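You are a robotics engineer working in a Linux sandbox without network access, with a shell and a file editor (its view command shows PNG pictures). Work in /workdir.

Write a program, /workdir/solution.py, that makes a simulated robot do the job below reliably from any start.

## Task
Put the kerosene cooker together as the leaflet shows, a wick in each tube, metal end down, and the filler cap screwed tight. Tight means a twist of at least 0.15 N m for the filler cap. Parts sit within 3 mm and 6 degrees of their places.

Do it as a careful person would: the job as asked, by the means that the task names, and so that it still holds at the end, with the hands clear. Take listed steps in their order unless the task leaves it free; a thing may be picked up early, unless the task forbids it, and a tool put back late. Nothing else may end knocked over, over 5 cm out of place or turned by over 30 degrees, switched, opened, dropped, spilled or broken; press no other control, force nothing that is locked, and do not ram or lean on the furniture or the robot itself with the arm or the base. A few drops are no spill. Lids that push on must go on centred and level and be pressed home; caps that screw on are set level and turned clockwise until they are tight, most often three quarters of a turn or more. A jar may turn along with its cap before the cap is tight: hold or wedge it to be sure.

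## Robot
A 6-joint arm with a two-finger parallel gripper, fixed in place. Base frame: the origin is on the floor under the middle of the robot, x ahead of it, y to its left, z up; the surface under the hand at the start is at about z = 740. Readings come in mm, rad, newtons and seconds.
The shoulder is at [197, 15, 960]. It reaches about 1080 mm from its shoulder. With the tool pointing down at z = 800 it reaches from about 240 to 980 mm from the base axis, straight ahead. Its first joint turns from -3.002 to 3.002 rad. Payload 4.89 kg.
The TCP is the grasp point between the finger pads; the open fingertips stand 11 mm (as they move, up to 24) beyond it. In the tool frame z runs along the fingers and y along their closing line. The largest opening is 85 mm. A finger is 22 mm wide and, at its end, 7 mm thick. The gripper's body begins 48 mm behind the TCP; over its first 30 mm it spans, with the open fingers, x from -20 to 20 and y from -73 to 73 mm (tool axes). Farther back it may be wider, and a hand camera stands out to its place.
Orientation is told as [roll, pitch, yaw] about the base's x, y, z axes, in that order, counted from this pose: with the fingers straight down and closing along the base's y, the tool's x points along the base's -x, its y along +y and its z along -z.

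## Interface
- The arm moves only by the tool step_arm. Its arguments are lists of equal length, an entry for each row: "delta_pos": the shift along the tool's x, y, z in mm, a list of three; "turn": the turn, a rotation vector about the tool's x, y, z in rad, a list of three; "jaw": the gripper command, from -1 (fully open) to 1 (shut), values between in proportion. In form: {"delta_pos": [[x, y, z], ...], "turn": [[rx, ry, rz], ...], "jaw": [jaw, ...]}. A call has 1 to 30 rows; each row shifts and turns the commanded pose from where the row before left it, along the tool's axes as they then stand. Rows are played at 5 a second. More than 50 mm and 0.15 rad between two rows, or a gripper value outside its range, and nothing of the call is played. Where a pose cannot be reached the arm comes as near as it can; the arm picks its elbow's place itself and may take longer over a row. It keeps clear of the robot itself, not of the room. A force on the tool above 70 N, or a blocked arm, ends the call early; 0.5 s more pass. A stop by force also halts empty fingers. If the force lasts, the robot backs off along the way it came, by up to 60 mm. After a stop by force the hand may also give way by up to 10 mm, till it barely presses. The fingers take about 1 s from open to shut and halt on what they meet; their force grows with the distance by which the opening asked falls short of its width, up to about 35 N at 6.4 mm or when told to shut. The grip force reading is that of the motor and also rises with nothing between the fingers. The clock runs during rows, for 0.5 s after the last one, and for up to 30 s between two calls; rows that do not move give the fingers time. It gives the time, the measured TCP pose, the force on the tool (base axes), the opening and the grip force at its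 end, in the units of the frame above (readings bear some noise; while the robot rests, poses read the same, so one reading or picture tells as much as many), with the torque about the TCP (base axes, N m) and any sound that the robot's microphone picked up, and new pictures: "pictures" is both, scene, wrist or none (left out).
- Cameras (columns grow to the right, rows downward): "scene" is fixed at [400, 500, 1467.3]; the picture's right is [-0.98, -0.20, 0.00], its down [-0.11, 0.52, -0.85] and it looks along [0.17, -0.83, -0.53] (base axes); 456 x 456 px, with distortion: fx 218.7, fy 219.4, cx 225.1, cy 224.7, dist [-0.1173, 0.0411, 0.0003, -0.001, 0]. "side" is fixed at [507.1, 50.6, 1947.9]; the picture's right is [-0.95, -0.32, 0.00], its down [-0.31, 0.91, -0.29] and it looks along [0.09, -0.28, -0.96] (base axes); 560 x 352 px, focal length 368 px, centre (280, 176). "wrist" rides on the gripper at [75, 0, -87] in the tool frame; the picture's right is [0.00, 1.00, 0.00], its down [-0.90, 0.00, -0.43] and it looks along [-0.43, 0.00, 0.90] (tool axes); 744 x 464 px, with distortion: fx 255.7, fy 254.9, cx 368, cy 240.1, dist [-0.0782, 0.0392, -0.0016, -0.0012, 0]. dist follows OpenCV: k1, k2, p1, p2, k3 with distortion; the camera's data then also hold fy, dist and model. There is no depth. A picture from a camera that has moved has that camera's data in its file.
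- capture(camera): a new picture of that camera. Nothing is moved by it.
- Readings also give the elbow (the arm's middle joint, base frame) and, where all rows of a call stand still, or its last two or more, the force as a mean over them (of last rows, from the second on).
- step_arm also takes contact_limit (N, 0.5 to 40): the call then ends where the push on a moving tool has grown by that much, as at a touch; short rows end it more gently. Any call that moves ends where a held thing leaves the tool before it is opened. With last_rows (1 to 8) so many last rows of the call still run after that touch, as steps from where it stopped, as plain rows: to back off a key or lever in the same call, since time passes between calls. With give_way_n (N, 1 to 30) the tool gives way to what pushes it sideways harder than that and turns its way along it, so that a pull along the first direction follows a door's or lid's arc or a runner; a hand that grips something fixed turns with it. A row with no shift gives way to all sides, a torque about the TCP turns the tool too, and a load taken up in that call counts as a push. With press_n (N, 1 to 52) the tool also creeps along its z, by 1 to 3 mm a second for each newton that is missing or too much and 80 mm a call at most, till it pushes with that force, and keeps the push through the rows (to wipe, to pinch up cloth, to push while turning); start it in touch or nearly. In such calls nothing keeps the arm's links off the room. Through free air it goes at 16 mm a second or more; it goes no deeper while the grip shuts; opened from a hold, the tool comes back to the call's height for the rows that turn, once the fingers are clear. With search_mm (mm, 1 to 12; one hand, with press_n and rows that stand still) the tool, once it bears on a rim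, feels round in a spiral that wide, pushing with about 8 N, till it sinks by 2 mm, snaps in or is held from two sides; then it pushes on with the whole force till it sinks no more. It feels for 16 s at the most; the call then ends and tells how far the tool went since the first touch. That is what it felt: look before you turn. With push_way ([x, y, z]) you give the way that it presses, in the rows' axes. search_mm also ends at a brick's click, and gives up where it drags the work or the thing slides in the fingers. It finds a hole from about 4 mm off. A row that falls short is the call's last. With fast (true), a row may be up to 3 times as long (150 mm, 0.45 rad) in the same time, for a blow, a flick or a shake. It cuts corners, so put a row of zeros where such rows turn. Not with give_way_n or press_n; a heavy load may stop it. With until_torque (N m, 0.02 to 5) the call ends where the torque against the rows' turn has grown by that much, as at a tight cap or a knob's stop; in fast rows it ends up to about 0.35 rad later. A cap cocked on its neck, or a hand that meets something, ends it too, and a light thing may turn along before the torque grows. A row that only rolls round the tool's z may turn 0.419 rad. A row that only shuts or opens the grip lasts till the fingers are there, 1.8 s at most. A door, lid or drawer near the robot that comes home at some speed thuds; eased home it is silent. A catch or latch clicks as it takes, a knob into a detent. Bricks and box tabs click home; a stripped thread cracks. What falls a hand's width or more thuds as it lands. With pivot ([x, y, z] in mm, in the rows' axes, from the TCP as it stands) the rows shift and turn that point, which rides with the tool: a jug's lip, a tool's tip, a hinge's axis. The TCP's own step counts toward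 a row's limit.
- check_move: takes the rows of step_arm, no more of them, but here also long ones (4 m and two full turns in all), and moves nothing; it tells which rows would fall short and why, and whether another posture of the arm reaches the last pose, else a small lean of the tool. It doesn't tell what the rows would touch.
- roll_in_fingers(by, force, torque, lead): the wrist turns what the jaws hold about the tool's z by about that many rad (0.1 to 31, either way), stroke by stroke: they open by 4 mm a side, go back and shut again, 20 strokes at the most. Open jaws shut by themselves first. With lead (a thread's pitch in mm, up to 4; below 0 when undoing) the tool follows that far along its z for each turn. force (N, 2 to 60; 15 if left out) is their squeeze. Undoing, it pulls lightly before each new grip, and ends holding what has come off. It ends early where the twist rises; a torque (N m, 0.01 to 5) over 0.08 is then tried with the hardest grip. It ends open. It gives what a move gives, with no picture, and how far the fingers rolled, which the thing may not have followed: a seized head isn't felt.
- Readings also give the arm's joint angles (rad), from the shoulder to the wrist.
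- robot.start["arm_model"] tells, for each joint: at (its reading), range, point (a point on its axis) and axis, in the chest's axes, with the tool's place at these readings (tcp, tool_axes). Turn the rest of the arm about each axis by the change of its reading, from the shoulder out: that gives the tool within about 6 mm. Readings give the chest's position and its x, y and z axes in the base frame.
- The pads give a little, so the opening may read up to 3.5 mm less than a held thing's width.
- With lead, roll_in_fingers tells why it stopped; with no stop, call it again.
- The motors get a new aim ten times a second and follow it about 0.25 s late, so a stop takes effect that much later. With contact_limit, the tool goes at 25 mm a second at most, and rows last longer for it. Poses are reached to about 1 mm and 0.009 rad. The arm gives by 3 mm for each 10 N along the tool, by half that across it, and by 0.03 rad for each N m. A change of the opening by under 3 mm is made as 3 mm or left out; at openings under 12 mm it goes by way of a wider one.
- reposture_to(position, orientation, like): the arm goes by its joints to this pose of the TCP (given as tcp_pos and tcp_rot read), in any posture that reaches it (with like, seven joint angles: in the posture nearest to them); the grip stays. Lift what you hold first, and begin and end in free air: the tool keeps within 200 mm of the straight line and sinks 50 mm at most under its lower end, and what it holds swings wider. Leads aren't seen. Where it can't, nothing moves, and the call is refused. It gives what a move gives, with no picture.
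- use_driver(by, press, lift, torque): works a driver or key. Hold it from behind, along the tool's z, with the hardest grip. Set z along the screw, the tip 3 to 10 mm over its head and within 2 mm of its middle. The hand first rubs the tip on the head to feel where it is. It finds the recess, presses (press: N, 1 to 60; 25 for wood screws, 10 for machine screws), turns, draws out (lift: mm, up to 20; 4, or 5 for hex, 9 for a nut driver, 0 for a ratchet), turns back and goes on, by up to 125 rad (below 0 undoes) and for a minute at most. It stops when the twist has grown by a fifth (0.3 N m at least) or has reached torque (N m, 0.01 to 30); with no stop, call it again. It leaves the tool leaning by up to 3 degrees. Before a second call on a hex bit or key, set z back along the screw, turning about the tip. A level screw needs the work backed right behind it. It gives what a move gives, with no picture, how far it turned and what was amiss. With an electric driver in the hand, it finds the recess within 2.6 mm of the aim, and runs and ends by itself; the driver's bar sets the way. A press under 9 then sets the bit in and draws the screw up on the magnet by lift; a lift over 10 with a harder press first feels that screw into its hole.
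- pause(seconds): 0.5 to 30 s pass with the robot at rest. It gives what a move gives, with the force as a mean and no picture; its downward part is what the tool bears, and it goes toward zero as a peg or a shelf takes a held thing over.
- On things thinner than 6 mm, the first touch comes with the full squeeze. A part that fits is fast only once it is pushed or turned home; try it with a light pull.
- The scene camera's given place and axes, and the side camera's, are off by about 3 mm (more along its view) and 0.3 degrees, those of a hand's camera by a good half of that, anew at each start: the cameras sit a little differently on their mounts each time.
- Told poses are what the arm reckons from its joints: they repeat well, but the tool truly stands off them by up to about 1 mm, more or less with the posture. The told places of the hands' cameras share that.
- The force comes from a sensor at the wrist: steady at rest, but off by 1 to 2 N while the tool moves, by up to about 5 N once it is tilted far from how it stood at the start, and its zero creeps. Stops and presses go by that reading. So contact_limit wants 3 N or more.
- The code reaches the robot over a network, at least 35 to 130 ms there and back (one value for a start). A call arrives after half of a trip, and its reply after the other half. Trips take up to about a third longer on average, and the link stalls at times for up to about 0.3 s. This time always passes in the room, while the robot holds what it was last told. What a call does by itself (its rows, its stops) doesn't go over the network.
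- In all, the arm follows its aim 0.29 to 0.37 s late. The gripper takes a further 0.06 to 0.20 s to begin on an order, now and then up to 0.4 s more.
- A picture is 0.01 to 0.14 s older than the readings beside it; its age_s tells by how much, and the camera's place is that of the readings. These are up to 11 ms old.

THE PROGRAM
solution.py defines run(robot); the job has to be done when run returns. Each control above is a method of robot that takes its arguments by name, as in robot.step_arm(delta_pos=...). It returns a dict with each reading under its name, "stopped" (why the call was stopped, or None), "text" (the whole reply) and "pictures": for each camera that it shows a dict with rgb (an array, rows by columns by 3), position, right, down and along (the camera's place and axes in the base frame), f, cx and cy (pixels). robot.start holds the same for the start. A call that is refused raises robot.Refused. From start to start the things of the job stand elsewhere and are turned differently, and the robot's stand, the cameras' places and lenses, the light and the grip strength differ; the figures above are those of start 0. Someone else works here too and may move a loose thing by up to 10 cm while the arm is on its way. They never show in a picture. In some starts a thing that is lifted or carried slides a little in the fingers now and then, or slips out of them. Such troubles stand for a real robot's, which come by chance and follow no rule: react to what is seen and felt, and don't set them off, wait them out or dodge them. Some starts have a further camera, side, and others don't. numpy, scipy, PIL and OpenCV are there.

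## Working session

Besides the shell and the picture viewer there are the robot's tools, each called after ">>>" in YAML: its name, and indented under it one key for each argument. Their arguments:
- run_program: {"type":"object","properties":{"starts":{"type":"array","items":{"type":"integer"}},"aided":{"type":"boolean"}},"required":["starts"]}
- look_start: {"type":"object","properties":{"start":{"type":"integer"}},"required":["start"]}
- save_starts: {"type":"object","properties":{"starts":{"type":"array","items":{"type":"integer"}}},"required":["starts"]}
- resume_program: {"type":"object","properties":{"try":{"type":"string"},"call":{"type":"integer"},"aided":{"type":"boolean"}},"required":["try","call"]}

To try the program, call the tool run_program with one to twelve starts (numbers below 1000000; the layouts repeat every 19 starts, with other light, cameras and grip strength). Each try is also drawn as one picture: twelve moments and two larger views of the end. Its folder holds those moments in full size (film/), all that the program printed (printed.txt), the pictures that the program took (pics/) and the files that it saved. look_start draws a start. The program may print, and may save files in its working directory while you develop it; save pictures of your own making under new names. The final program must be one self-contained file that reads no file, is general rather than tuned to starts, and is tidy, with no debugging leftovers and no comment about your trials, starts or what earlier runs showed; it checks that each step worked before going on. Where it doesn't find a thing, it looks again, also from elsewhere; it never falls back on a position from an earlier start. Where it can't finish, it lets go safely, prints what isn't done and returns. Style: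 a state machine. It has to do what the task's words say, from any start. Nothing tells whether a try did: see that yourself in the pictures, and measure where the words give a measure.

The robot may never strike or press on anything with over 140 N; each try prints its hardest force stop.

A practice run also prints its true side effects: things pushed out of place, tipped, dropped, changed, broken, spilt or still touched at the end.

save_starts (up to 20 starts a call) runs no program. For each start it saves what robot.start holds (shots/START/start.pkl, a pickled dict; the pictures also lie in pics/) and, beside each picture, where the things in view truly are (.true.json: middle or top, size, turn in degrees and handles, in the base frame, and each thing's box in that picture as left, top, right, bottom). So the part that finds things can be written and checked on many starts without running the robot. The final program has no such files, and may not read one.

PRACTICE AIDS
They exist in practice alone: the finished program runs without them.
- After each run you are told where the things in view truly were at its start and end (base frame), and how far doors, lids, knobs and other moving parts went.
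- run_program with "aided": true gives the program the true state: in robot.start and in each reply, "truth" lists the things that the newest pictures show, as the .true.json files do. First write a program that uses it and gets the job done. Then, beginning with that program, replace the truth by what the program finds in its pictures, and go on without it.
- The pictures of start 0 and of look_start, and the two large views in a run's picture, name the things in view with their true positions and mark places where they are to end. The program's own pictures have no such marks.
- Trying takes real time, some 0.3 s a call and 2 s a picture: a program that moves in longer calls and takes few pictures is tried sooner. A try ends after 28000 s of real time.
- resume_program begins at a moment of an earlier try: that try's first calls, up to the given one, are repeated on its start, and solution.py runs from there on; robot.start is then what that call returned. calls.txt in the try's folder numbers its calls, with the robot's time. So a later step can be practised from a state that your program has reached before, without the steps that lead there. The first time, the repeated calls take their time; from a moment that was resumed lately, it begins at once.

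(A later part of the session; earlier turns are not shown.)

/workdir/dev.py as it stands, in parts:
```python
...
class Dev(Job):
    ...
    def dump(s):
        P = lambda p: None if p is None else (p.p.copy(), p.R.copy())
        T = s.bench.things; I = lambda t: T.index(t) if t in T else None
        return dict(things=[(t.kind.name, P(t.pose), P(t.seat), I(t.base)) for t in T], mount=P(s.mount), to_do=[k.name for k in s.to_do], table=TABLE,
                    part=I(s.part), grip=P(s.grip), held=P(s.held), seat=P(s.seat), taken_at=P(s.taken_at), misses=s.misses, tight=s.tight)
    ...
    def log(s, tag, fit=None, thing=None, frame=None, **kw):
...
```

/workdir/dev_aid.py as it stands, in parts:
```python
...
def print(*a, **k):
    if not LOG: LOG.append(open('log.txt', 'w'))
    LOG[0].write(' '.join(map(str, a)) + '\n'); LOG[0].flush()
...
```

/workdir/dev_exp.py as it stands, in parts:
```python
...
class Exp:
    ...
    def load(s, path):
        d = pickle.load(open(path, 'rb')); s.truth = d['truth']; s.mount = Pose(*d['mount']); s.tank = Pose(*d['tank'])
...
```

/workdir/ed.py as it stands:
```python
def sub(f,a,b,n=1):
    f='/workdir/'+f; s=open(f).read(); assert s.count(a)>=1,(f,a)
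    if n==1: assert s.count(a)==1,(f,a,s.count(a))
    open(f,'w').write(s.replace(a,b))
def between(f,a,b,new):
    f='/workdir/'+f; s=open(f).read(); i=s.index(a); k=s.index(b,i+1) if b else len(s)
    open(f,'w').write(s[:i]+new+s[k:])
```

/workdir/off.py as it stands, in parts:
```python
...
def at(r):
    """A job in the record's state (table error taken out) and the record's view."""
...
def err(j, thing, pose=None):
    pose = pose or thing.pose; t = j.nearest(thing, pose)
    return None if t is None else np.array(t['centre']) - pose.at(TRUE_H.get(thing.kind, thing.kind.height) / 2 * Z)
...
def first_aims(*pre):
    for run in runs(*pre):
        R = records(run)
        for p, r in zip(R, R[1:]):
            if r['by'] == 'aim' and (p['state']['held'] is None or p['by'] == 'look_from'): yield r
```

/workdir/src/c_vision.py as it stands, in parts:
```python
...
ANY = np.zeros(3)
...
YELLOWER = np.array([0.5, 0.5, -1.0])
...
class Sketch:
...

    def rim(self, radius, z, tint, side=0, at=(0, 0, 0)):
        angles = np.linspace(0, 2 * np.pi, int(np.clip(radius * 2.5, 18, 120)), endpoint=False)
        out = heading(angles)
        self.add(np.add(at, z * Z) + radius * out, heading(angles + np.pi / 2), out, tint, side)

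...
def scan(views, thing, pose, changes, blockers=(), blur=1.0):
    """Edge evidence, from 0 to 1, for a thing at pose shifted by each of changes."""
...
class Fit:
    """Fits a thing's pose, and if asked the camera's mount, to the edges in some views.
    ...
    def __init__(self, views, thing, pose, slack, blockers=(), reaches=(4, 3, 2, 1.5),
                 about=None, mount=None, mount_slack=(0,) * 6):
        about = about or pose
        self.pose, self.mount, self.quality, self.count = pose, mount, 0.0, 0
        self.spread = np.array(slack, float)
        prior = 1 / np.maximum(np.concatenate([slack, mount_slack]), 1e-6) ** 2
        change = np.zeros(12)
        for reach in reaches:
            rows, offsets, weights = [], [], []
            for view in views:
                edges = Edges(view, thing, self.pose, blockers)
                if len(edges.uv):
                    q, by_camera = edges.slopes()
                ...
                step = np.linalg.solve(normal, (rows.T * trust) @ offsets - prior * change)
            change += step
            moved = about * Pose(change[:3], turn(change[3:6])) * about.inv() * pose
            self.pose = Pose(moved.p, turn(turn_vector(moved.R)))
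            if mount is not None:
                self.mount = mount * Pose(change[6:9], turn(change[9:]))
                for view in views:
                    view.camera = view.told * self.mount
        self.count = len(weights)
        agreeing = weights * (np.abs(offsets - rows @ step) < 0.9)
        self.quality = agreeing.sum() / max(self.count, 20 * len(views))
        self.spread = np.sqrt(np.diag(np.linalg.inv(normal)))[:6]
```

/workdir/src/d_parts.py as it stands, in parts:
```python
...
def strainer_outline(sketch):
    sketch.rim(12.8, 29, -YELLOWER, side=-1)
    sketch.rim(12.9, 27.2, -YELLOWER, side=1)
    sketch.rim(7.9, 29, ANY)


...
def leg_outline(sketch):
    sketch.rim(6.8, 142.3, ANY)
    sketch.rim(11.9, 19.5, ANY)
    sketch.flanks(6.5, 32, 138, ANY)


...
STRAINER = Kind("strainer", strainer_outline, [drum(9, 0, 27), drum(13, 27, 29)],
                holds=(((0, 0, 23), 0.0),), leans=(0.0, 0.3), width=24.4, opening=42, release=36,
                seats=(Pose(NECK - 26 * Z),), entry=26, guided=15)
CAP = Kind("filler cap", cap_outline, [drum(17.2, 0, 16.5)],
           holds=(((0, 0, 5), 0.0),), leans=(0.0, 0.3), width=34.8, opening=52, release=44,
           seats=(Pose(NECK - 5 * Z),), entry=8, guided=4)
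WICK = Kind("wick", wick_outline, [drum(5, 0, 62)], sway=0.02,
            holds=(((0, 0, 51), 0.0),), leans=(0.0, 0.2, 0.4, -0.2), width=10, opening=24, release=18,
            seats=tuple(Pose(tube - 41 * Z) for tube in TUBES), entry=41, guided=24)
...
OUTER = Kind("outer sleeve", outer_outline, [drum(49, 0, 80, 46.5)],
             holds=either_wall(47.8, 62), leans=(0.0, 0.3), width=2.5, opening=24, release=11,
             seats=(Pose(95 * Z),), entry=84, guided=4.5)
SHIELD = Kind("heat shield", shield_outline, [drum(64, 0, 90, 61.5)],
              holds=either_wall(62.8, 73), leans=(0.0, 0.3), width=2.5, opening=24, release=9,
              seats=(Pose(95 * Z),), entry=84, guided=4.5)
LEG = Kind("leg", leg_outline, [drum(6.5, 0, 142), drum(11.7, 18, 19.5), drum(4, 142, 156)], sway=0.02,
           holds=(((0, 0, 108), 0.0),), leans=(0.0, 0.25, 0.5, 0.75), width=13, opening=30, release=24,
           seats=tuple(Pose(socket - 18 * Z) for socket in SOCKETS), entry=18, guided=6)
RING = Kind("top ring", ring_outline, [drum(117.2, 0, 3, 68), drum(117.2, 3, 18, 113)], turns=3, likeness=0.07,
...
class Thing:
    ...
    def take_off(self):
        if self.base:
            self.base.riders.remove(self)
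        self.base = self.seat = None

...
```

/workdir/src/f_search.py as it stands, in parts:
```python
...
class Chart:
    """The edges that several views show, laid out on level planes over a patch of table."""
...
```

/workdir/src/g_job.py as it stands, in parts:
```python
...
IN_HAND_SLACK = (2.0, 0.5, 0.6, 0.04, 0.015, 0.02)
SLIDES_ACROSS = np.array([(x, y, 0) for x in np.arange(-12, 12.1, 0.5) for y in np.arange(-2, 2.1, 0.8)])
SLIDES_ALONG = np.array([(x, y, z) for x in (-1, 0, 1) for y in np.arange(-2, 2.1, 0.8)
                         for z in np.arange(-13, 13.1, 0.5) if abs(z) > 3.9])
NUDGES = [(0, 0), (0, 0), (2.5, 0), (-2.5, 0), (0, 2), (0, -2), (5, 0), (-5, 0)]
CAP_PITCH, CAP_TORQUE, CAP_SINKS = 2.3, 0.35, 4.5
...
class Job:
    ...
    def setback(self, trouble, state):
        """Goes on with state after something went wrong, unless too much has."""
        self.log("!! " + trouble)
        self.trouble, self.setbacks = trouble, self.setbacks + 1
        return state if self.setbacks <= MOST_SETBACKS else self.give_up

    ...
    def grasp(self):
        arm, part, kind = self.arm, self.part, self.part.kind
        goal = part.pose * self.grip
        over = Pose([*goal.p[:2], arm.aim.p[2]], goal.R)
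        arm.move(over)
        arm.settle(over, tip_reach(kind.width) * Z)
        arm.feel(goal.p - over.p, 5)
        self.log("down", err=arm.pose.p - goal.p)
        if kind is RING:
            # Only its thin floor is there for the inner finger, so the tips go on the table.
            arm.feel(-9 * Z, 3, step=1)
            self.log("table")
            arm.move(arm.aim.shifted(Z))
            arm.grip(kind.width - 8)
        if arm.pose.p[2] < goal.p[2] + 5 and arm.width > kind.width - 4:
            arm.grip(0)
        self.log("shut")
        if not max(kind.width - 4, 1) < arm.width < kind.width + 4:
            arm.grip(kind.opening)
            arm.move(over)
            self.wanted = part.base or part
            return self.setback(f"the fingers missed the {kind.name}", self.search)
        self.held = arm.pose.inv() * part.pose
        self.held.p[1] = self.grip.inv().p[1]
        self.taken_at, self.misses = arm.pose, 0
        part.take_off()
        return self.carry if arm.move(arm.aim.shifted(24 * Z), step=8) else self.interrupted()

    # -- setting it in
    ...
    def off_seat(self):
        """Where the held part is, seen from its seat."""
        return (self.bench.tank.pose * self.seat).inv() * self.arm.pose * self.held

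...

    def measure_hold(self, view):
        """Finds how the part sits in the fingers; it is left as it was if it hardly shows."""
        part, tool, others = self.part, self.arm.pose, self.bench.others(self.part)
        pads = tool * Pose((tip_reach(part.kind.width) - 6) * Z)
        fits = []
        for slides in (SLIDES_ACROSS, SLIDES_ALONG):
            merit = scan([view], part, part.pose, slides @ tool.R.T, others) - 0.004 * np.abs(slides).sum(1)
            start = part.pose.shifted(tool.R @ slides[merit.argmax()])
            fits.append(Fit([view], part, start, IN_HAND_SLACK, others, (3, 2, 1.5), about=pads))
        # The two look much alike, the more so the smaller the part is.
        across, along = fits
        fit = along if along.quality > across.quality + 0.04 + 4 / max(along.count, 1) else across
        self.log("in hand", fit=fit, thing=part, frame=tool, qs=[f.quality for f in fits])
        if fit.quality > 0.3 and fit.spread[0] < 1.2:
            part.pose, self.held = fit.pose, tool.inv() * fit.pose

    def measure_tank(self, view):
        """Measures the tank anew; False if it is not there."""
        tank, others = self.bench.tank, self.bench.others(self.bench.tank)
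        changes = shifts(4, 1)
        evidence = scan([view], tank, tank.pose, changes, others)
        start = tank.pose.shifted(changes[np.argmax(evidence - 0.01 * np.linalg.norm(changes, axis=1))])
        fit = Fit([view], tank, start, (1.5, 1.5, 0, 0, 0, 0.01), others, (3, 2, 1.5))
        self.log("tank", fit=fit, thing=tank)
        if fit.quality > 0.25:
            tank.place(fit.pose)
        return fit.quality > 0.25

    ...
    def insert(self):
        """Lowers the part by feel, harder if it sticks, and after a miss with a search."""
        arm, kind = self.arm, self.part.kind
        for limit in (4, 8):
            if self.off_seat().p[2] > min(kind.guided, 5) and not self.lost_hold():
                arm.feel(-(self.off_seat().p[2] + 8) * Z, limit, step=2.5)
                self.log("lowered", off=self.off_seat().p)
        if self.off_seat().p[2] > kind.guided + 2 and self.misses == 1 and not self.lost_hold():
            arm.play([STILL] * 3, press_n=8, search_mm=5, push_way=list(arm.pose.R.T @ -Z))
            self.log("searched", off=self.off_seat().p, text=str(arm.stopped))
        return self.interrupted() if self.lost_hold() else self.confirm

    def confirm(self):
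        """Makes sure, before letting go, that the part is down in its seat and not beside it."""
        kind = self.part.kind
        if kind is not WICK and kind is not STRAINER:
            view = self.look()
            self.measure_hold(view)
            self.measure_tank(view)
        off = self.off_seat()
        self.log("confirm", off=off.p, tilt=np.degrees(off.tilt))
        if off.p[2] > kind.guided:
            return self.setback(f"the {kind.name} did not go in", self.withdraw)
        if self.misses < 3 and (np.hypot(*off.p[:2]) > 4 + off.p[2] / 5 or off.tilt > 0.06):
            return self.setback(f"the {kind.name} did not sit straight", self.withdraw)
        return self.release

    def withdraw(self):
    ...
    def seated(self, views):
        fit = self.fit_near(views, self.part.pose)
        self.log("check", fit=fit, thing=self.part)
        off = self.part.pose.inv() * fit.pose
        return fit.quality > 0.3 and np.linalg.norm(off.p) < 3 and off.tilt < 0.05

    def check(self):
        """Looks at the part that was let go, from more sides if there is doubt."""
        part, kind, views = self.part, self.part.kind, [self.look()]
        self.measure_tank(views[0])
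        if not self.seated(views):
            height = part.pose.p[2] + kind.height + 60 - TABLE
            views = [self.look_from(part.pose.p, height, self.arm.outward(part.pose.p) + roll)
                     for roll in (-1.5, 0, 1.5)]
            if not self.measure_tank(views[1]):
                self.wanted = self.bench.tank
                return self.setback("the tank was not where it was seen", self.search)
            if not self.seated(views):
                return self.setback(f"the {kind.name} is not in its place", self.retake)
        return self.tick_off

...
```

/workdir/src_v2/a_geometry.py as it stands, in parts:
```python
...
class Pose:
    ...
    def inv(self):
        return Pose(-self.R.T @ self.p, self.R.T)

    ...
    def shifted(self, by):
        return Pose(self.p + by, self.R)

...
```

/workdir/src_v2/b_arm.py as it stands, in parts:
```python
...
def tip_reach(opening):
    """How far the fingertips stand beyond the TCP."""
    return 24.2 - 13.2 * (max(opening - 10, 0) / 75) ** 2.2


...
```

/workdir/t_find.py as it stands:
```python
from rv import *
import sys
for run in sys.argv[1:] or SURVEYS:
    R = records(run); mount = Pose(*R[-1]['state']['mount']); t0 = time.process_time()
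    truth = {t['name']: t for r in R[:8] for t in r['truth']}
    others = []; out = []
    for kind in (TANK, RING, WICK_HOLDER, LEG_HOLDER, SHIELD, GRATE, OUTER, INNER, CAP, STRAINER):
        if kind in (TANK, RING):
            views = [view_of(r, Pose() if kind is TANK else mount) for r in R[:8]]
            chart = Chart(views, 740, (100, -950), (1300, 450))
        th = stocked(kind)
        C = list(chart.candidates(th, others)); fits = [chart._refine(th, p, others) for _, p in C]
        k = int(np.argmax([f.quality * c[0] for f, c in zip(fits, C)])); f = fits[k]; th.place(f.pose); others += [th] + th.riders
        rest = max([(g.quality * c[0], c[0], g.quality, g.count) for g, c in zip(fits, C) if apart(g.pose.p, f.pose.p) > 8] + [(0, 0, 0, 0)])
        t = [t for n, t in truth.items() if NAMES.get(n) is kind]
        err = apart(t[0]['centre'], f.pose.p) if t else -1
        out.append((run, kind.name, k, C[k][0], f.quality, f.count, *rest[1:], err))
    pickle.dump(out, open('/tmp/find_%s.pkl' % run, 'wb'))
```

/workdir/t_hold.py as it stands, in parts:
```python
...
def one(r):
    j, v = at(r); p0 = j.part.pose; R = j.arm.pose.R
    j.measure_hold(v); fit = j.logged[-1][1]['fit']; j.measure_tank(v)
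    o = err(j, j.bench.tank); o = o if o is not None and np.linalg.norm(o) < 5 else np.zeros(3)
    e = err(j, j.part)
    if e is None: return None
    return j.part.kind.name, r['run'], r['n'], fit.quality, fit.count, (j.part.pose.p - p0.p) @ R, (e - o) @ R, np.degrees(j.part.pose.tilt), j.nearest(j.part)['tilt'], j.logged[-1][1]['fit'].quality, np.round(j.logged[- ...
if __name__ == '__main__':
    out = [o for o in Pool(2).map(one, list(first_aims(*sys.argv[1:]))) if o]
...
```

View /tmp/a.png

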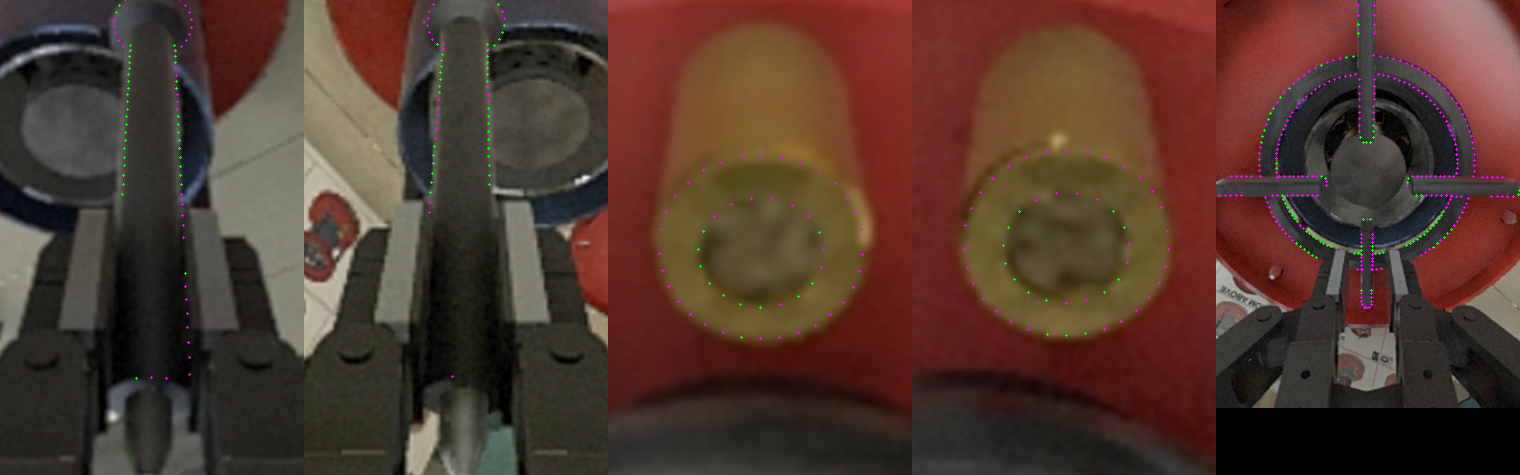

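```bash
cd /workdir; python3 - <<'EOF'
from ed import *
G='src/g_job.py'; P='src/d_parts.py'; V='src/c_vision.py'
sub(V,"self.pose, self.mount, self.quality, self.count = pose, mount, 0.0, 0\n","self.pose, self.mount, self.quality, self.count, self.strain = pose, mount, 0.0, 0, 0.0\n")
sub(V,"        self.count = len(weights)\n","        self.count, self.strain = len(weights), prior @ change ** 2\n")
sub(P,"    sketch.rim(6.8, 142.3, ANY)\n","    sketch.rim(6.8, 142.3, ANY)\n    sketch.rim(6.5, 142, ANY, side=1, count=50)\n")
sub(V,"""    def rim(self, radius, z, tint, side=0, at=(0, 0, 0)):
        angles = np.linspace(0, 2 * np.pi, int(np.clip(radius * 2.5, 18, 120)), endpoint=False)
""","""    def rim(self, radius, z, tint, side=0, at=(0, 0, 0), count=18):
        angles = np.linspace(0, 2 * np.pi, int(np.clip(radius * 2.5, count, 120)), endpoint=False)
""")
sub(G,'qs=[f.quality for f in fits])','qs=[f.quality for f in fits])\n        self.fits = fits')
EOF
./build.sh dev.py; cat > t_slide.py <<'EOF'
from off import *
from multiprocessing import Pool
S = [(0, 0), (4, 0), (-4, 0), (8, 0), (-8, 0), (0, 5), (0, -5), (0, 9), (0, -9)]
def one(r):
    j, v = at(r); R = j.arm.pose.R; held = j.held; out = []
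    j.measure_tank(v); o = err(j, j.bench.tank); o = o if o is not None and np.linalg.norm(o) < 5 else np.zeros(3)
    e = err(j, j.part)
    if e is None or np.linalg.norm(e - o) > 3.5: return []
    low = j.part.pose.p
    for x, z in S:
        j.held = held.shifted((-x, 0, -z)); j.part.pose = j.arm.pose * j.held; j.measure_hold(v)
        out.append((j.part.kind.name, (x, z), [(f.quality, f.count, f.strain, (f.pose.p - low) @ R) for f in j.fits]))
    return out
if __name__ == '__main__':
    R = [r for r in first_aims(*sys.argv[2:]) if sys.argv[1] == 'all' or r['state']['things'][r['state']['part']][0] in sys.argv[1].split(',')]
    pickle.dump(sum(Pool(2).map(one, R), []), open('/tmp/slide.pkl', 'wb'))
EOF
time python3 t_slide.py all 013; cat > t_slide2.py <<'EOF'
import pickle, numpy as np
D = pickle.load(open('/tmp/slide.pkl', 'rb'))
def rule(m, c, w):
    def f(a, b): return b if b[0] - w * b[2] > a[0] - w * a[2] + m + c / max(b[1], 1) else a
    return f
kinds = list(dict.fromkeys(d[0] for d in D))
print('bad counts none/x/z per kind:', kinds, [sum(d[0] == k and d[1] == (0, 0) for d in D) for k in kinds])
for name, f in [('oracle', lambda a, b: min(a, b, key=lambda t: np.linalg.norm(t[3])))] + [((m, c, w), rule(m, c, w)) for m, c in ((.04, 4), (.1, 4), (.1, 0), (.15, 0)) for w in (0, .01, .03)]:
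    row = []
    for k in kinds:
        n = [0, 0, 0]
        for d in D:
            if d[0] == k:
                e = f(*d[2])[3]; n[0 if d[1] == (0, 0) else 1 if d[1][0] else 2] += bool(np.hypot(*e[:2]) > 3 or abs(e[2]) > 3.5)
        row.append('%d/%d/%d' % tuple(n))
    print(str(name).ljust(16), '  '.join(s.ljust(8) for s in row))
EOF
python3 t_slide2.py
```

```text
bad counts none/x/z per kind: ['strainer', 'filler cap', 'wick', 'inner sleeve', 'outer sleeve', 'heat shield', 'leg', 'top ring', 'grate'] [7, 3, 36, 8, 8, 4, 16, 12, 1]
oracle           0/0/0     0/0/0     0/8/37    0/0/1     1/4/0     0/0/0     0/4/28    0/0/5     0/0/0   
(0.04, 4, 0)     0/0/12    0/0/0     0/8/113   0/0/5     1/4/2     0/0/0     5/12/48   0/0/10    0/0/0   
(0.04, 4, 0.01)  0/0/11    0/0/0     0/9/112   0/0/5     1/4/1     0/0/0     5/13/48   0/0/10    0/0/0   
(0.04, 4, 0.03)  0/0/11    0/0/0     1/10/111  0/0/6     1/4/1     0/0/0     4/11/48   0/0/9     0/0/0   
(0.1, 4, 0)      0/0/19    0/0/1     0/8/127   0/0/9     1/4/4     0/0/0     1/7/54    0/0/15    0/0/0   
(0.1, 4, 0.01)   0/0/19    0/0/1     0/8/126   0/0/10    1/4/2     0/0/0     1/6/55    0/0/15    0/0/0   
(0.1, 4, 0.03)   0/0/18    0/0/0     0/8/123   0/0/10    1/4/2     0/0/0     1/6/53    0/0/12    0/0/0   
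(0.1, 0, 0)      0/0/8     0/0/0     3/10/100  0/0/2     1/4/3     0/0/0     4/11/48   0/0/12    0/0/0   
(0.1, 0, 0.01)   0/0/8     0/0/0     4/11/101  0/0/2     1/4/1     0/0/0     4/11/49   0/0/12    0/0/0   
(0.1, 0, 0.03)   0/0/7     0/0/0     3/11/100  0/0/3     1/4/1     0/0/0     3/9/49    0/0/10    0/0/0   
(0.15, 0, 0)     0/0/14    0/0/0     1/8/113   0/0/5     1/4/4     0/0/0     1/7/55    0/0/15    0/0/0   
(0.15, 0, 0.01)  0/0/14    0/0/0     1/8/113   0/0/5     1/4/3     0/0/0     1/5/55    0/0/15    0/0/0   
(0.15, 0, 0.03)  0/0/12    0/0/0     1/10/111  0/0/6     1/4/2     0/0/0     1/5/53    0/0/13    0/0/0   
real	0m34.158s
user	0m59.545s
sys	0m1.252s
```

```bash
cd /workdir; python3 - <<'EOF'
from ed import *
G='src/g_job.py'; P='src/d_parts.py'; V='src/c_vision.py'
sub(V,"self.pose, self.mount, self.quality, self.count, self.strain = pose, mount, 0.0, 0, 0.0\n","self.pose, self.mount, self.quality, self.count = pose, mount, 0.0, 0\n")
sub(V,"        self.count, self.strain = len(weights), prior @ change ** 2\n","        self.count = len(weights)\n")
between(G,"    def measure_hold","    def measure_tank",'''    def measure_hold(self, view):
        """Finds how the part sits in the fingers; it is left as it was if it hardly shows."""
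        part, tool, others = self.part, self.arm.pose, self.bench.others(self.part)
        pads = tool * Pose((tip_reach(part.kind.width) - 6) * Z)
        reaches = (5, 3, 2, 1.5) if part.kind in (OUTER, SHIELD) else (3, 2, 1.5)

        def slid(slides):
            evidence = scan([view], part, part.pose, slides @ tool.R.T, others)
            slide = slides[np.argmax(evidence - 0.004 * np.abs(slides).sum(1))]
            return Fit([view], part, part.pose.shifted(tool.R @ slide), IN_HAND_SLACK, others, reaches, pads)

        fit = slid(SLIDES_ACROSS)
        if part.kind not in (WICK, LEG):    # on these a slide along the fingers only shows by touch
            along = slid(SLIDES_ALONG)
            fit = along if along.quality > fit.quality + 0.08 else fit
        self.log("in hand", fit=fit, thing=part, frame=tool)
        if fit.quality > 0.3 and fit.spread[0] < 1.2:
            part.pose, self.held = fit.pose, tool.inv() * fit.pose

''')
sub(G,'''        if off.p[2] > kind.guided:
            return self.setback(f"the {kind.name} did not go in", self.withdraw)
''','''        if off.p[2] > kind.guided:
            if kind in (STRAINER, WICK, LEG) and 3 < abs(kind.entry - off.p[2]) < 13:
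                # It stands on the mouth of its hole, which tells how far it has slid along the fingers.
                self.held = self.held.shifted((kind.entry - off.p[2]) * self.arm.pose.R[2])
            return self.setback(f"the {kind.name} did not go in", self.withdraw)
''')
sub(G,"        if kind is not WICK and kind is not STRAINER:\n","        if kind not in (STRAINER, WICK):\n")
sub(G,"        if self.off_seat().p[2] > kind.guided + 2 and self.misses == 1 and","        if self.off_seat().p[2] > kind.guided + 2 and self.misses in (1, 4) and")
sub(G,"NUDGES = [(0, 0), (0, 0), (2.5, 0), (-2.5, 0), (0, 2), (0, -2), (5, 0), (-5, 0)]","NUDGES = [(0, 0), (0, 0), (0, 0), (2.5, 0), (-2.5, 0), (0, 2), (0, -2), (5, 0), (-5, 0)]")
sub(G,"fit.quality > 0.3 and np.linalg.norm(off.p) < 3 and","fit.quality > 0.24 and np.linalg.norm(off.p) < 3 and")
sub(G,'''        part.take_off()
        if fit.quality < 0.25:
''','''        if fit.quality > 0.15 and np.linalg.norm(fit.pose.p - part.pose.p) < 3 and fit.pose.tilt < 0.05:
            return self.screw if part.kind is CAP and not self.tight else self.tick_off
        part.take_off()
        if fit.quality < 0.25:
''')
sub(G,"return self.screw if part.kind is CAP and not self.tight else self.tick_off","return self.tick_off")
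sub(P,"entry=18, guided=6)","entry=18, guided=9)")
sub(P,"""    sketch.rim(12.8, 29, -YELLOWER, side=-1)
""","""    sketch.rim(12.8, 29, ANY, side=-1)
""")
sub('t_hold.py',", np.round(j.logged[-2][1]['qs'],2).tolist()\n",", ''\n")
EOF
./build.sh dev.py; python3 t_hold.py 013; python3 t_chk.py locate 013 | head -1;  python3 t_chk.py check 013 | head -3; cat t_all.sh
```

```text
strainer 8 q min/med 0.54 0.64 err med [ 0.4 -0.3 -0.5] sd [0.6 0.2 0.4] tankq 0.65
     013_start1 39 q 0.69 n 39 moved [-0.3 -0.4 -9.5] err [-0.4 -0.8 -0.8] tilt 0.3 1 
filler cap 5 q min/med 0.62 0.67 err med [-0.5  0.8 -0.6] sd [0.7 0.4 0.1] tankq 0.52
     013_start12 61 q 0.62 n 50 moved [-0.8 -1.7 -5.2] err [-0.1  1.  -0.6] tilt 0.7 2 
wick 36 q min/med 0.59 0.74 err med [-0.1 -0.  -0.5] sd [0.6 0.4 0.4] tankq 0.69
inner sleeve 8 q min/med 0.72 0.80 err med [ 0.6 -0.1 -1.6] sd [1.  0.7 1.2] tankq 0.70
     013_start5 260 q 0.79 n 34 moved [-1.2  1.2 -0.4] err [ 2.  -1.  -1.6] tilt 0.5 2 
outer sleeve 10 q min/med 0.60 0.75 err med [-0.5 -0.3  0. ] sd [0.6 0.6 0.9] tankq 0.76
     013_start13 266 q 0.60 n 231 moved [-0.1 -2.6  8.5] err [-0.6  0.8 -1.2] tilt 0.6 2 
     013_start3 273 q 0.61 n 232 moved [-0.5  5.4 13.3] err [ 0.9 -0.3 -2.5] tilt 3.3 5 
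heat shield 5 q min/med 0.87 0.87 err med [-0.3 -0.7  0. ] sd [0.4 0.5 0.2] tankq 0.52
     013_start16 327 q 0.91 n 192 moved [0.8 2.4 7.6] err [-0.6 -0.5  0.4] tilt 1.0 1 
leg 16 q min/med 0.41 0.58 err med [-0.2 -0.4 -0.1] sd [1.1 1.  0.7] tankq 0.55
top ring 13 q min/med 0.54 0.56 err med [ 1.  -0.8  1.8] sd [0.7 0.8 0.8] tankq 0.41
     013_start7 540 q 0.56 n 112 moved [-0.4  0.2  1. ] err [ 1.2 -1.6  2.1] tilt 0.9 2 
     013_start7 592 q 0.57 n 112 moved [-0.4  0.1  0.4] err [ 1.  -1.6  2. ] tilt 0.6 2 
grate 1 q min/med 0.51 0.51 err med [-1.1  0.4 -0.4] sd [0. 0. 0.] tankq 0.45
strainer 8 q min/med 0.57 0.70 err med [ 0.3 -0.3 -0. ] sd [0.7 0.7 0. ] tankq 1.00
strainer 7 q min/med 0.48 0.58 err med [ 0.2 -0.3  0.1] sd [0.6 0.4 0. ] tankq 0.59
filler cap 2 q min/med 0.41 0.50 err med [ 0.6  0.1 -0.5] sd [0.  0.1 0. ] tankq 0.74
wick 36 q min/med 0.77 0.94 err med [ 0.2  0.  -0.4] sd [0.4 0.4 0. ] tankq 0.60
cd /workdir; ./build_v.sh; export OMP_NUM_THREADS=1 OPENBLAS_NUM_THREADS=1; rm -f /tmp/find_*; (python3 t_find.py 011_start{0,1,2,4,5,6} 010_start{8,17} 012_start7 > /tmp/f1 2>&1 &  python3 t_find.py 012_start{3,9,10,11,12,13,14,15,16,18} > /tmp/f2 2>&1; wait); cat /tmp/f1 /tmp/f2; python3 t_sum.py
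```

```bash
cd /workdir
cat > lg.sh <<'EOF'
#!/bin/bash
# lg.sh RUN : setbacks and stops of each start of a run
cd /workdir; for d in runs/$1_*; do echo "== $d $(tail -1 $d/log.txt | cut -c1-12) $(tail -1 $d/printed.txt | cut -c1-110)"; grep -E '!!|! call|! sound' $d/log.txt | sed -E 's/ p \[.*//; s/; the commanded.*//' | cut -c1-120 | head -${2:-8}; done
EOF
chmod +x lg.sh
```

```text
(no output)
```

>>> run_program:
  starts: [19,21,23,25,27,28,30,33,34,35,36,37]
  aided: true

```text
start 19: the program ran to its end; ended at 925 s after 364 calls; force stops 0; side effects: none; picture: runs/014_start19/film.png
truly, at the start (base frame, mm): stove tank middle [735.0, -373.0, 791.0], turned -133.0 degrees; stove wick middle [800.0, -47.0, 777.0], turned -144.0 degrees; stove wick middle [772.0, -67.0, 777.0], turned -144.0 degrees; stove wick middle [745.0, -87.0, 777.0], turned -144.0 degrees; stove wick middle [717.0, -107.0, 777.0], turned -144.0 degrees; stove wick middle [690.0, -127.0, 777.0], turned -144.0 degrees; stove wick middle [662.0, -147.0, 777.0], turned -144.0 degrees; inner burner sleeve middle [578.0, -515.0, 782.0], turned -128.0 degrees; outer burner sleeve middle [466.0, -413.0, 780.0], turned -131.0 degrees; heat shield middle [322.0, -577.0, 785.0], turned -172.0 degrees; stove leg middle [908.0, 68.0, 828.0], turned -140.0 degrees; stove leg middle [874.0, 39.0, 828.0], turned -140.0 degrees; stove leg middle [840.0, 9.0, 828.0], turned -140.0 degrees; top ring middle [997.0, -140.0, 749.0], turned -58.0 degrees; pot grate middle [456.0, -762.0, 754.0], turned 16.0 degrees; fuel strainer middle [661.0, -218.0, 754.0], turned 153.0 degrees
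truly, at the end (base frame, mm): stove tank middle [735.0, -373.0, 791.0], turned -133.0 degrees; stove wick middle [699.0, -365.0, 826.0], turned 106.0 degrees; stove wick middle [724.0, -339.0, 826.0], turned 157.0 degrees; stove wick middle [711.0, -399.0, 826.0], turned 157.0 degrees; inner burner sleeve middle [735.0, -372.0, 877.0], turned -116.0 degrees; outer burner sleeve middle [735.0, -372.0, 875.0], turned -116.0 degrees; heat shield middle [734.0, -373.0, 880.0], turned -133.0 degrees; stove leg middle [639.0, -402.0, 875.0], turned -133.0 degrees; stove leg middle [757.0, -275.0, 875.0], turned 117.0 degrees; stove leg middle [808.0, -441.0, 875.0], turned -102.0 degrees; top ring middle [735.0, -373.0, 949.0], turned -133.0 degrees; pot grate middle [735.0, -373.0, 951.0], turned 92.0 degrees; fuel strainer middle [663.0, -306.0, 828.0], turned 153.0 degrees; filler cap middle [663.0, -306.0, 839.0], turned -96.0 degrees; wick holder middle [731.0, -97.0, 753.0], turned -144.0 degrees
The cooker is put together and its filler cap is tight.

start 21: the program ran to its end; ended at 892 s after 376 calls; force stops 0; side effects: none; picture: runs/014_start21/film.png
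truly, at the start (base frame, mm): stove tank middle [777.0, -333.0, 791.0], turned -141.0 degrees; stove wick middle [808.0, -48.0, 777.0], turned -133.0 degrees; stove wick middle [784.0, -73.0, 777.0], turned -133.0 degrees; stove wick middle [761.0, -98.0, 777.0], turned -133.0 degrees; stove wick middle [738.0, -123.0, 777.0], turned -133.0 degrees; stove wick middle [715.0, -148.0, 777.0], turned -133.0 degrees; inner burner sleeve middle [721.0, -555.0, 782.0], turned 45.0 degrees; outer burner sleeve middle [496.0, -416.0, 780.0], turned 1.0 degrees; heat shield middle [340.0, -562.0, 785.0], turned -15.0 degrees; stove leg middle [979.0, 128.0, 828.0], turned -143.0 degrees; stove leg middle [943.0, 101.0, 828.0], turned -143.0 degrees; stove leg middle [907.0, 74.0, 828.0], turned -143.0 degrees; top ring middle [993.0, -111.0, 749.0], turned -136.0 degrees; pot grate middle [604.0, -661.0, 754.0], turned 127.0 degrees; fuel strainer middle [582.0, -272.0, 754.0], turned -93.0 degrees; filler cap middle [634.0, -225.0, 748.0], turned -15.0 degrees
truly, at the end (base frame, mm): stove tank middle [777.0, -333.0, 791.0], turned -140.0 degrees; stove wick middle [743.0, -321.0, 826.0], turned 130.0 degrees; stove wick middle [771.0, -298.0, 826.0], turned 159.0 degrees; stove wick middle [749.0, -357.0, 826.0], turned 149.0 degrees; inner burner sleeve middle [777.0, -334.0, 877.0], turned 65.0 degrees; outer burner sleeve middle [777.0, -334.0, 875.0], turned 21.0 degrees; heat shield middle [777.0, -334.0, 880.0], turned 25.0 degrees; stove leg middle [678.0, -350.0, 875.0], turned -150.0 degrees; stove leg middle [812.0, -239.0, 875.0], turned 130.0 degrees; stove leg middle [840.0, -411.0, 875.0], turned -110.0 degrees; top ring middle [776.0, -333.0,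 949.0], turned -141.0 degrees; pot grate middle [776.0, -334.0, 951.0], turned 175.0 degrees; fuel strainer middle [714.0, -258.0, 828.0], turned -82.0 degrees; filler cap middle [714.0, -258.0, 839.0], turned -28.0 degrees; wick holder middle [773.0, -86.0, 753.0], turned -133.0 degrees; leaflet middle [1150.0, -355.0, 873.0], turned -136.0 degrees
The cooker is put together and its filler cap is tight.

start 23: the program ran to its end; ended at 881 s after 366 calls; force stops 0; side effects: none; picture: runs/014_start23/film.png
truly, at the start (base frame, mm): stove tank middle [782.0, -273.0, 791.0], turned -152.0 degrees; inner burner sleeve middle [553.0, -206.0, 782.0], turned -46.0 degrees; outer burner sleeve middle [485.0, -305.0, 780.0], turned -126.0 degrees; heat shield middle [425.0, -482.0, 785.0], turned 81.0 degrees; stove leg middle [1014.0, 179.0, 828.0], turned -150.0 degrees; stove leg middle [975.0, 156.0, 828.0], turned -150.0 degrees; stove leg middle [936.0, 133.0, 828.0], turned -150.0 degrees; top ring middle [1062.0, -36.0, 749.0], turned -129.0 degrees; pot grate middle [595.0, -622.0, 754.0], turned -152.0 degrees; fuel strainer middle [599.0, -136.0, 754.0], turned 26.0 degrees; filler cap middle [642.0, -458.0, 748.0], turned -101.0 degrees
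truly, at the end (base frame, mm): stove tank middle [782.0, -273.0, 791.0], turned -152.0 degrees; stove wick middle [752.0, -254.0, 826.0], turned -74.0 degrees; stove wick middle [751.0, -290.0, 826.0], turned 148.0 degrees; stove wick middle [784.0, -238.0, 826.0], turned 148.0 degrees; inner burner sleeve middle [782.0, -272.0, 877.0], turned -48.0 degrees; outer burner sleeve middle [782.0, -274.0, 875.0], turned -99.0 degrees; heat shield middle [782.0, -273.0, 880.0], turned 119.0 degrees; stove leg middle [682.0, -270.0, 875.0], turned 178.0 degrees; stove leg middle [835.0, -189.0, 875.0], turned 108.0 degrees; stove leg middle [828.0, -361.0, 875.0], turned 168.0 degrees; top ring middle [781.0, -274.0, 949.0], turned 88.0 degrees; pot grate middle [782.0, -274.0, 952.0], turned -107.0 degrees; fuel strainer middle [736.0, -186.0, 828.0], turned -13.0 degrees; filler cap middle [737.0, -186.0, 839.0], turned -85.0 degrees; leaflet middle [1155.0, -330.0, 873.0], turned -126.0 degrees
The cooker is put together and its filler cap is tight.

start 25: the simulator could not run this start; take another

start 27: the program ran to its end; ended at 1003 s after 400 calls; force stops 0; side effects: none; picture: runs/014_start27/film.png
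truly, at the start (base frame, mm): stove tank middle [839.0, -223.0, 791.0], turned 148.0 degrees; stove wick middle [805.0, 67.0, 777.0], turned -129.0 degrees; stove wick middle [783.0, 41.0, 777.0], turned -129.0 degrees; stove wick middle [762.0, 15.0, 777.0], turned -129.0 degrees; stove wick middle [740.0, -11.0, 777.0], turned -129.0 degrees; stove wick middle [718.0, -38.0, 777.0], turned -129.0 degrees; stove wick middle [697.0, -64.0, 777.0], turned -129.0 degrees; inner burner sleeve middle [614.0, -304.0, 782.0], turned -39.0 degrees; outer burner sleeve middle [514.0, -354.0, 780.0], turned -45.0 degrees; heat shield middle [411.0, -461.0, 785.0], turned -115.0 degrees; stove leg middle [950.0, 181.0, 828.0], turned -136.0 degrees; stove leg middle [918.0, 150.0, 828.0], turned -136.0 degrees; stove leg middle [886.0, 119.0, 828.0], turned -136.0 degrees; top ring middle [1077.0, 12.0, 749.0], turned 166.0 degrees; pot grate middle [612.0, -626.0, 754.0], turned -4.0 degrees; fuel strainer middle [661.0, -118.0, 754.0], turned -44.0 degrees
truly, at the end (base frame, mm): stove tank middle [839.0, -223.0, 791.0], turned 148.0 degrees; stove wick middle [808.0, -204.0, 826.0], turned -62.0 degrees; stove wick middle [807.0, -240.0, 826.0], turned 148.0 degrees; stove wick middle [838.0, -259.0, 826.0], turned -162.0 degrees; inner burner sleeve middle [838.0, -223.0, 877.0], turned -42.0 degrees; outer burner sleeve middle [838.0, -223.0, 875.0], turned -17.0 degrees; heat shield middle [838.0, -223.0, 880.0], turned -77.0 degrees; stove leg middle [791.0, -135.0, 875.0], turned 178.0 degrees; stove leg middle [786.0, -308.0, 875.0], turned -126.0 degrees; stove leg middle [939.0, -227.0, 875.0], turned -152.0 degrees; top ring middle [837.0, -223.0, 949.0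], turned 148.0 degrees; pot grate middle [837.0, -224.0, 951.0], turned 103.0 degrees; fuel strainer middle [890.0, -140.0, 828.0], turned -78.0 degrees; filler cap middle [890.0, -140.0, 839.0], turned -8.0 degrees; wick holder middle [751.0, 2.0, 753.0], turned -129.0 degrees; leaflet middle [1175.0, -324.0, 873.0], turned -143.0 degrees
The cooker is put together and its filler cap is tight.

start 28: the program did not end by itself; ended at 55 s after 27 calls; force stops 0; side effects: none; picture: runs/014_start28/film.png
truly, at the start (base frame, mm): stove tank middle [669.0, -283.0, 791.0], turned -132.0 degrees; stove wick middle [688.0, 12.0, 777.0], turned -136.0 degrees; stove wick middle [616.0, -59.0, 777.0], turned -136.0 degrees; stove wick middle [591.0, -83.0, 777.0], turned -136.0 degrees; stove wick middle [567.0, -107.0, 777.0], turned -136.0 degrees; inner burner sleeve middle [521.0, -489.0, 782.0], turned -51.0 degrees; outer burner sleeve middle [378.0, -383.0, 780.0], turned -163.0 degrees; heat shield middle [246.0, -523.0, 785.0], turned -18.0 degrees; stove leg middle [822.0, 148.0, 828.0], turned -130.0 degrees; stove leg middle [793.0, 114.0, 828.0], turned -130.0 degrees; stove leg middle [764.0, 79.0, 828.0], turned -130.0 degrees; top ring middle [912.0, -103.0, 749.0], turned -36.0 degrees; pot grate middle [605.0, -662.0, 754.0], turned 38.0 degrees; fuel strainer middle [482.0, -348.0, 754.0], turned -145.0 degrees; filler cap middle [463.0, -213.0, 748.0], turned -163.0 degrees
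truly, at the end (base frame, mm): stove tank middle [669.0, -283.0, 791.0], turned -132.0 degrees; stove wick middle [688.0, 12.0, 777.0], turned -136.0 degrees; stove wick middle [664.0, -11.0, 777.0], turned -136.0 degrees; stove wick middle [616.0, -59.0, 777.0], turned -136.0 degrees; stove wick middle [591.0, -83.0, 777.0], turned -136.0 degrees; stove wick middle [567.0, -107.0, 777.0], turned -136.0 degrees; inner burner sleeve middle [521.0, -489.0, 782.0], turned -51.0 degrees; outer burner sleeve middle [378.0, -383.0, 780.0], turned -163.0 degrees; heat shield middle [246.0, -523.0, 785.0], turned -18.0 degrees; stove leg middle [822.0, 148.0, 828.0], turned -130.0 degrees; stove leg middle [793.0, 114.0, 828.0], turned -130.0 degrees; stove leg middle [764.0, 79.0, 828.0], turned -130.0 degrees; top ring middle [912.0, -103.0, 749.0], turned -36.0 degrees; pot grate middle [605.0, -662.0, 754.0], turned 38.0 degrees; fuel strainer middle [482.0, -348.0, 754.0], turned -145.0 degrees; filler cap middle [463.0, -213.0, 748.0], turned -163.0 degrees

start 30: the program ran to its end; ended at 955 s after 382 calls; force stops 0; side effects: none; picture: runs/014_start30/film.png
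truly, at the start (base frame, mm): stove tank middle [733.0, -175.0, 791.0], turned 124.0 degrees; stove wick middle [803.0, 167.0, 777.0], turned -136.0 degrees; stove wick middle [779.0, 143.0, 777.0], turned -136.0 degrees; stove wick middle [754.0, 120.0, 777.0], turned -136.0 degrees; stove wick middle [730.0, 96.0, 777.0], turned -136.0 degrees; stove wick middle [705.0, 73.0, 777.0], turned -136.0 degrees; stove wick middle [680.0, 49.0, 777.0], turned -136.0 degrees; inner burner sleeve middle [684.0, -451.0, 782.0], turned -157.0 degrees; outer burner sleeve middle [434.0, -274.0, 780.0], turned -7.0 degrees; heat shield middle [334.0, -455.0, 785.0], turned -163.0 degrees; stove leg middle [925.0, 276.0, 828.0], turned -134.0 degrees; stove leg middle [893.0, 244.0, 828.0], turned -134.0 degrees; stove leg middle [862.0, 212.0, 828.0], turned -134.0 degrees; top ring middle [965.0, 32.0, 749.0], turned -66.0 degrees; pot grate middle [551.0, -588.0, 754.0], turned 11.0 degrees; fuel strainer middle [509.0, -150.0, 754.0], turned -47.0 degrees
truly, at the end (base frame, mm): stove tank middle [733.0, -175.0, 791.0], turned 124.0 degrees; stove wick middle [713.0, -146.0, 826.0], turned -176.0 degrees; stove wick middle [717.0, -207.0, 826.0], turned 156.0 degrees; inner burner sleeve middle [733.0, -175.0, 877.0], turned -133.0 degrees; outer burner sleeve middle [734.0, -175.0, 875.0], turned 29.0 degrees; heat shield middle [734.0, -175.0, 880.0], turned -109.0 degrees; stove leg middle [650.0, -232.0, 875.0], turned -126.0 degrees; stove leg middle [726.0, -75.0, 875.0], turned 134.0 degrees; stove leg middle [823.0, -219.0, 875.0], turned -156.0 degrees; top ring middle [734.0, -175.0, 949.0], turned -116.0 degrees; pot grate middle [734.0, -176.0, 951.0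], turned 79.0 degrees; fuel strainer middle [814.0, -120.0, 828.0], turned -38.0 degrees; filler cap middle [814.0, -120.0, 839.0], turned -86.0 degrees; leaflet middle [1031.0, -310.0, 873.0], turned -140.0 degrees; wick holder middle [742.0, 108.0, 753.0], turned -136.0 degrees
The cooker is put together and its filler cap is tight.

start 33: the simulator could not run this start; take another

start 34: the simulator could not run this start; take another

start 35: the program ran to its end; ended at 1119 s after 439 calls; force stops 0; side effects: none; picture: runs/014_start35/film.png
truly, at the start (base frame, mm): stove tank middle [836.0, -297.0, 791.0], turned 124.0 degrees; stove wick middle [724.0, -141.0, 777.0], turned -137.0 degrees; stove wick middle [699.0, -164.0, 777.0], turned -137.0 degrees; inner burner sleeve middle [681.0, -551.0, 782.0], turned 111.0 degrees; outer burner sleeve middle [509.0, -387.0, 780.0], turned 30.0 degrees; heat shield middle [407.0, -552.0, 785.0], turned -126.0 degrees; stove leg middle [959.0, 125.0, 828.0], turned -126.0 degrees; stove leg middle [933.0, 88.0, 828.0], turned -126.0 degrees; stove leg middle [907.0, 52.0, 828.0], turned -126.0 degrees; top ring middle [1076.0, -50.0, 749.0], turned -48.0 degrees; pot grate middle [613.0, -738.0, 754.0], turned 11.0 degrees; fuel strainer middle [640.0, -407.0, 754.0], turned 47.0 degrees; filler cap middle [572.0, -256.0, 748.0], turned -170.0 degrees
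truly, at the end (base frame, mm): stove tank middle [829.0, -305.0, 791.0], turned 128.0 degrees; stove wick middle [816.0, -338.0, 826.0], turned 177.0 degrees; stove wick middle [843.0, -272.0, 826.0], turned 138.0 degrees; inner burner sleeve middle [829.0, -304.0, 877.0], turned 139.0 degrees; outer burner sleeve middle [829.0, -304.0, 875.0], turned 58.0 degrees; heat shield middle [829.0, -304.0, 880.0], turned -87.0 degrees; stove leg middle [750.0, -365.0, 875.0], turned -111.0 degrees; stove leg middle [816.0, -206.0, 875.0], turned 139.0 degrees; stove leg middle [921.0, -343.0, 875.0], turned -172.0 degrees; top ring middle [830.0, -304.0, 949.0], turned 7.0 degrees; pot grate middle [830.0, -305.0, 952.0], turned 82.0 degrees; fuel strainer middle [907.0, -246.0, 828.0], turned 77.0 degrees; filler cap middle [907.0, -245.0, 839.0], turned -136.0 degrees; wick holder middle [762.0, -107.0, 753.0], turned -137.0 degrees
The cooker is put together and its filler cap is tight.

start 36: the program ran to its end; ended at 897 s after 370 calls; force stops 0; side effects: none; picture: runs/014_start36/film.png
truly, at the start (base frame, mm): stove tank middle [622.0, -260.0, 791.0], turned -132.0 degrees; stove wick middle [700.0, 57.0, 777.0], turned -134.0 degrees; stove wick middle [677.0, 32.0, 777.0], turned -134.0 degrees; stove wick middle [653.0, 8.0, 777.0], turned -134.0 degrees; stove wick middle [629.0, -16.0, 777.0], turned -134.0 degrees; stove wick middle [605.0, -41.0, 777.0], turned -134.0 degrees; stove wick middle [582.0, -65.0, 777.0], turned -134.0 degrees; inner burner sleeve middle [511.0, -440.0, 782.0], turned -142.0 degrees; outer burner sleeve middle [377.0, -401.0, 780.0], turned 4.0 degrees; heat shield middle [294.0, -546.0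, 785.0], turned -128.0 degrees; stove leg middle [784.0, 177.0, 828.0], turned -133.0 degrees; stove leg middle [753.0, 145.0, 828.0], turned -133.0 degrees; stove leg middle [723.0, 112.0, 828.0], turned -133.0 degrees; top ring middle [850.0, -59.0, 749.0], turned -124.0 degrees; pot grate middle [556.0, -637.0, 754.0], turned 152.0 degrees; fuel strainer middle [515.0, -55.0, 754.0], turned 52.0 degrees
truly, at the end (base frame, mm): stove tank middle [622.0, -260.0, 791.0], turned -132.0 degrees; stove wick middle [587.0, -253.0, 826.0], turned 58.0 degrees; stove wick middle [611.0, -226.0, 826.0], turned 167.0 degrees; stove wick middle [598.0, -287.0, 826.0], turned 158.0 degrees; inner burner sleeve middle [622.0, -260.0, 878.0], turned -112.0 degrees; outer burner sleeve middle [621.0, -261.0, 875.0], turned 34.0 degrees; heat shield middle [621.0, -261.0, 880.0], turned -90.0 degrees; stove leg middle [526.0, -290.0, 875.0], turned -143.0 degrees; stove leg middle [643.0, -162.0, 875.0], turned 118.0 degrees; stove leg middle [695.0, -328.0, 875.0], turned -173.0 degrees; top ring middle [622.0, -260.0, 949.0], turned -133.0 degrees; pot grate middle [622.0, -261.0, 951.0], turned -177.0 degrees; fuel strainer middle [550.0, -194.0, 828.0], turned 34.0 degrees; filler cap middle [549.0, -194.0, 839.0], turned -62.0 degrees; wick holder middle [641.0, -4.0, 753.0], turned -134.0 degrees; leaflet middle [1016.0, -334.0, 873.0], turned -150.0 degrees
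The cooker is put together and its filler cap is tight.

start 37: the program ran to its end; ended at 1110 s after 461 calls; force stops 0; side effects: none; picture: runs/014_start37/film.png
truly, at the start (base frame, mm): stove tank middle [771.0, -267.0, 791.0], turned -32.0 degrees; stove wick middle [797.0, 31.0, 777.0], turned -137.0 degrees; stove wick middle [772.0, 8.0, 777.0], turned -137.0 degrees; stove wick middle [747.0, -15.0, 777.0], turned -137.0 degrees; stove wick middle [722.0, -38.0, 777.0], turned -137.0 degrees; inner burner sleeve middle [564.0, -393.0, 782.0], turned 101.0 degrees; outer burner sleeve middle [486.0, -296.0, 780.0], turned -146.0 degrees; heat shield middle [378.0, -489.0, 785.0], turned 105.0 degrees; stove leg middle [942.0, 184.0, 828.0], turned -135.0 degrees; stove leg middle [910.0, 152.0, 828.0], turned -135.0 degrees; stove leg middle [878.0, 120.0, 828.0], turned -135.0 degrees; top ring middle [1033.0, -15.0, 749.0], turned 122.0 degrees; pot grate middle [665.0, -584.0, 754.0], turned -172.0 degrees; fuel strainer middle [662.0, -103.0, 754.0], turned 176.0 degrees; filler cap middle [548.0, -196.0, 748.0], turned 124.0 degrees
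truly, at the end (base frame, mm): stove tank middle [771.0, -267.0, 791.0], turned -32.0 degrees; stove wick middle [741.0, -249.0, 826.0], turned 127.0 degrees; stove wick middle [740.0, -284.0, 826.0], turned 173.0 degrees; stove wick middle [770.0, -304.0, 826.0], turned -162.0 degrees; inner burner sleeve middle [772.0, -267.0, 877.0], turned 118.0 degrees; outer burner sleeve middle [772.0, -268.0, 875.0], turned -118.0 degrees; heat shield middle [771.0, -268.0, 880.0], turned 166.0 degrees; stove leg middle [671.0, -264.0, 875.0], turned -162.0 degrees; stove leg middle [824.0, -182.0, 875.0], turned 98.0 degrees; stove leg middle [818.0, -356.0, 875.0], turned 168.0 degrees; top ring middle [771.0, -269.0, 949.0], turned 88.0 degrees; pot grate middle [771.0, -268.0, 951.0], turned -77.0 degrees; fuel strainer middle [719.0, -350.0, 828.0], turned 161.0 degrees; filler cap middle [719.0, -350.0, 839.0], turned 117.0 degrees; leaflet middle [1119.0, -318.0, 873.0], turned -136.0 degrees; wick holder middle [785.0, 20.0, 753.0], turned -137.0 degrees
The cooker is put together and its filler cap is tight.
```

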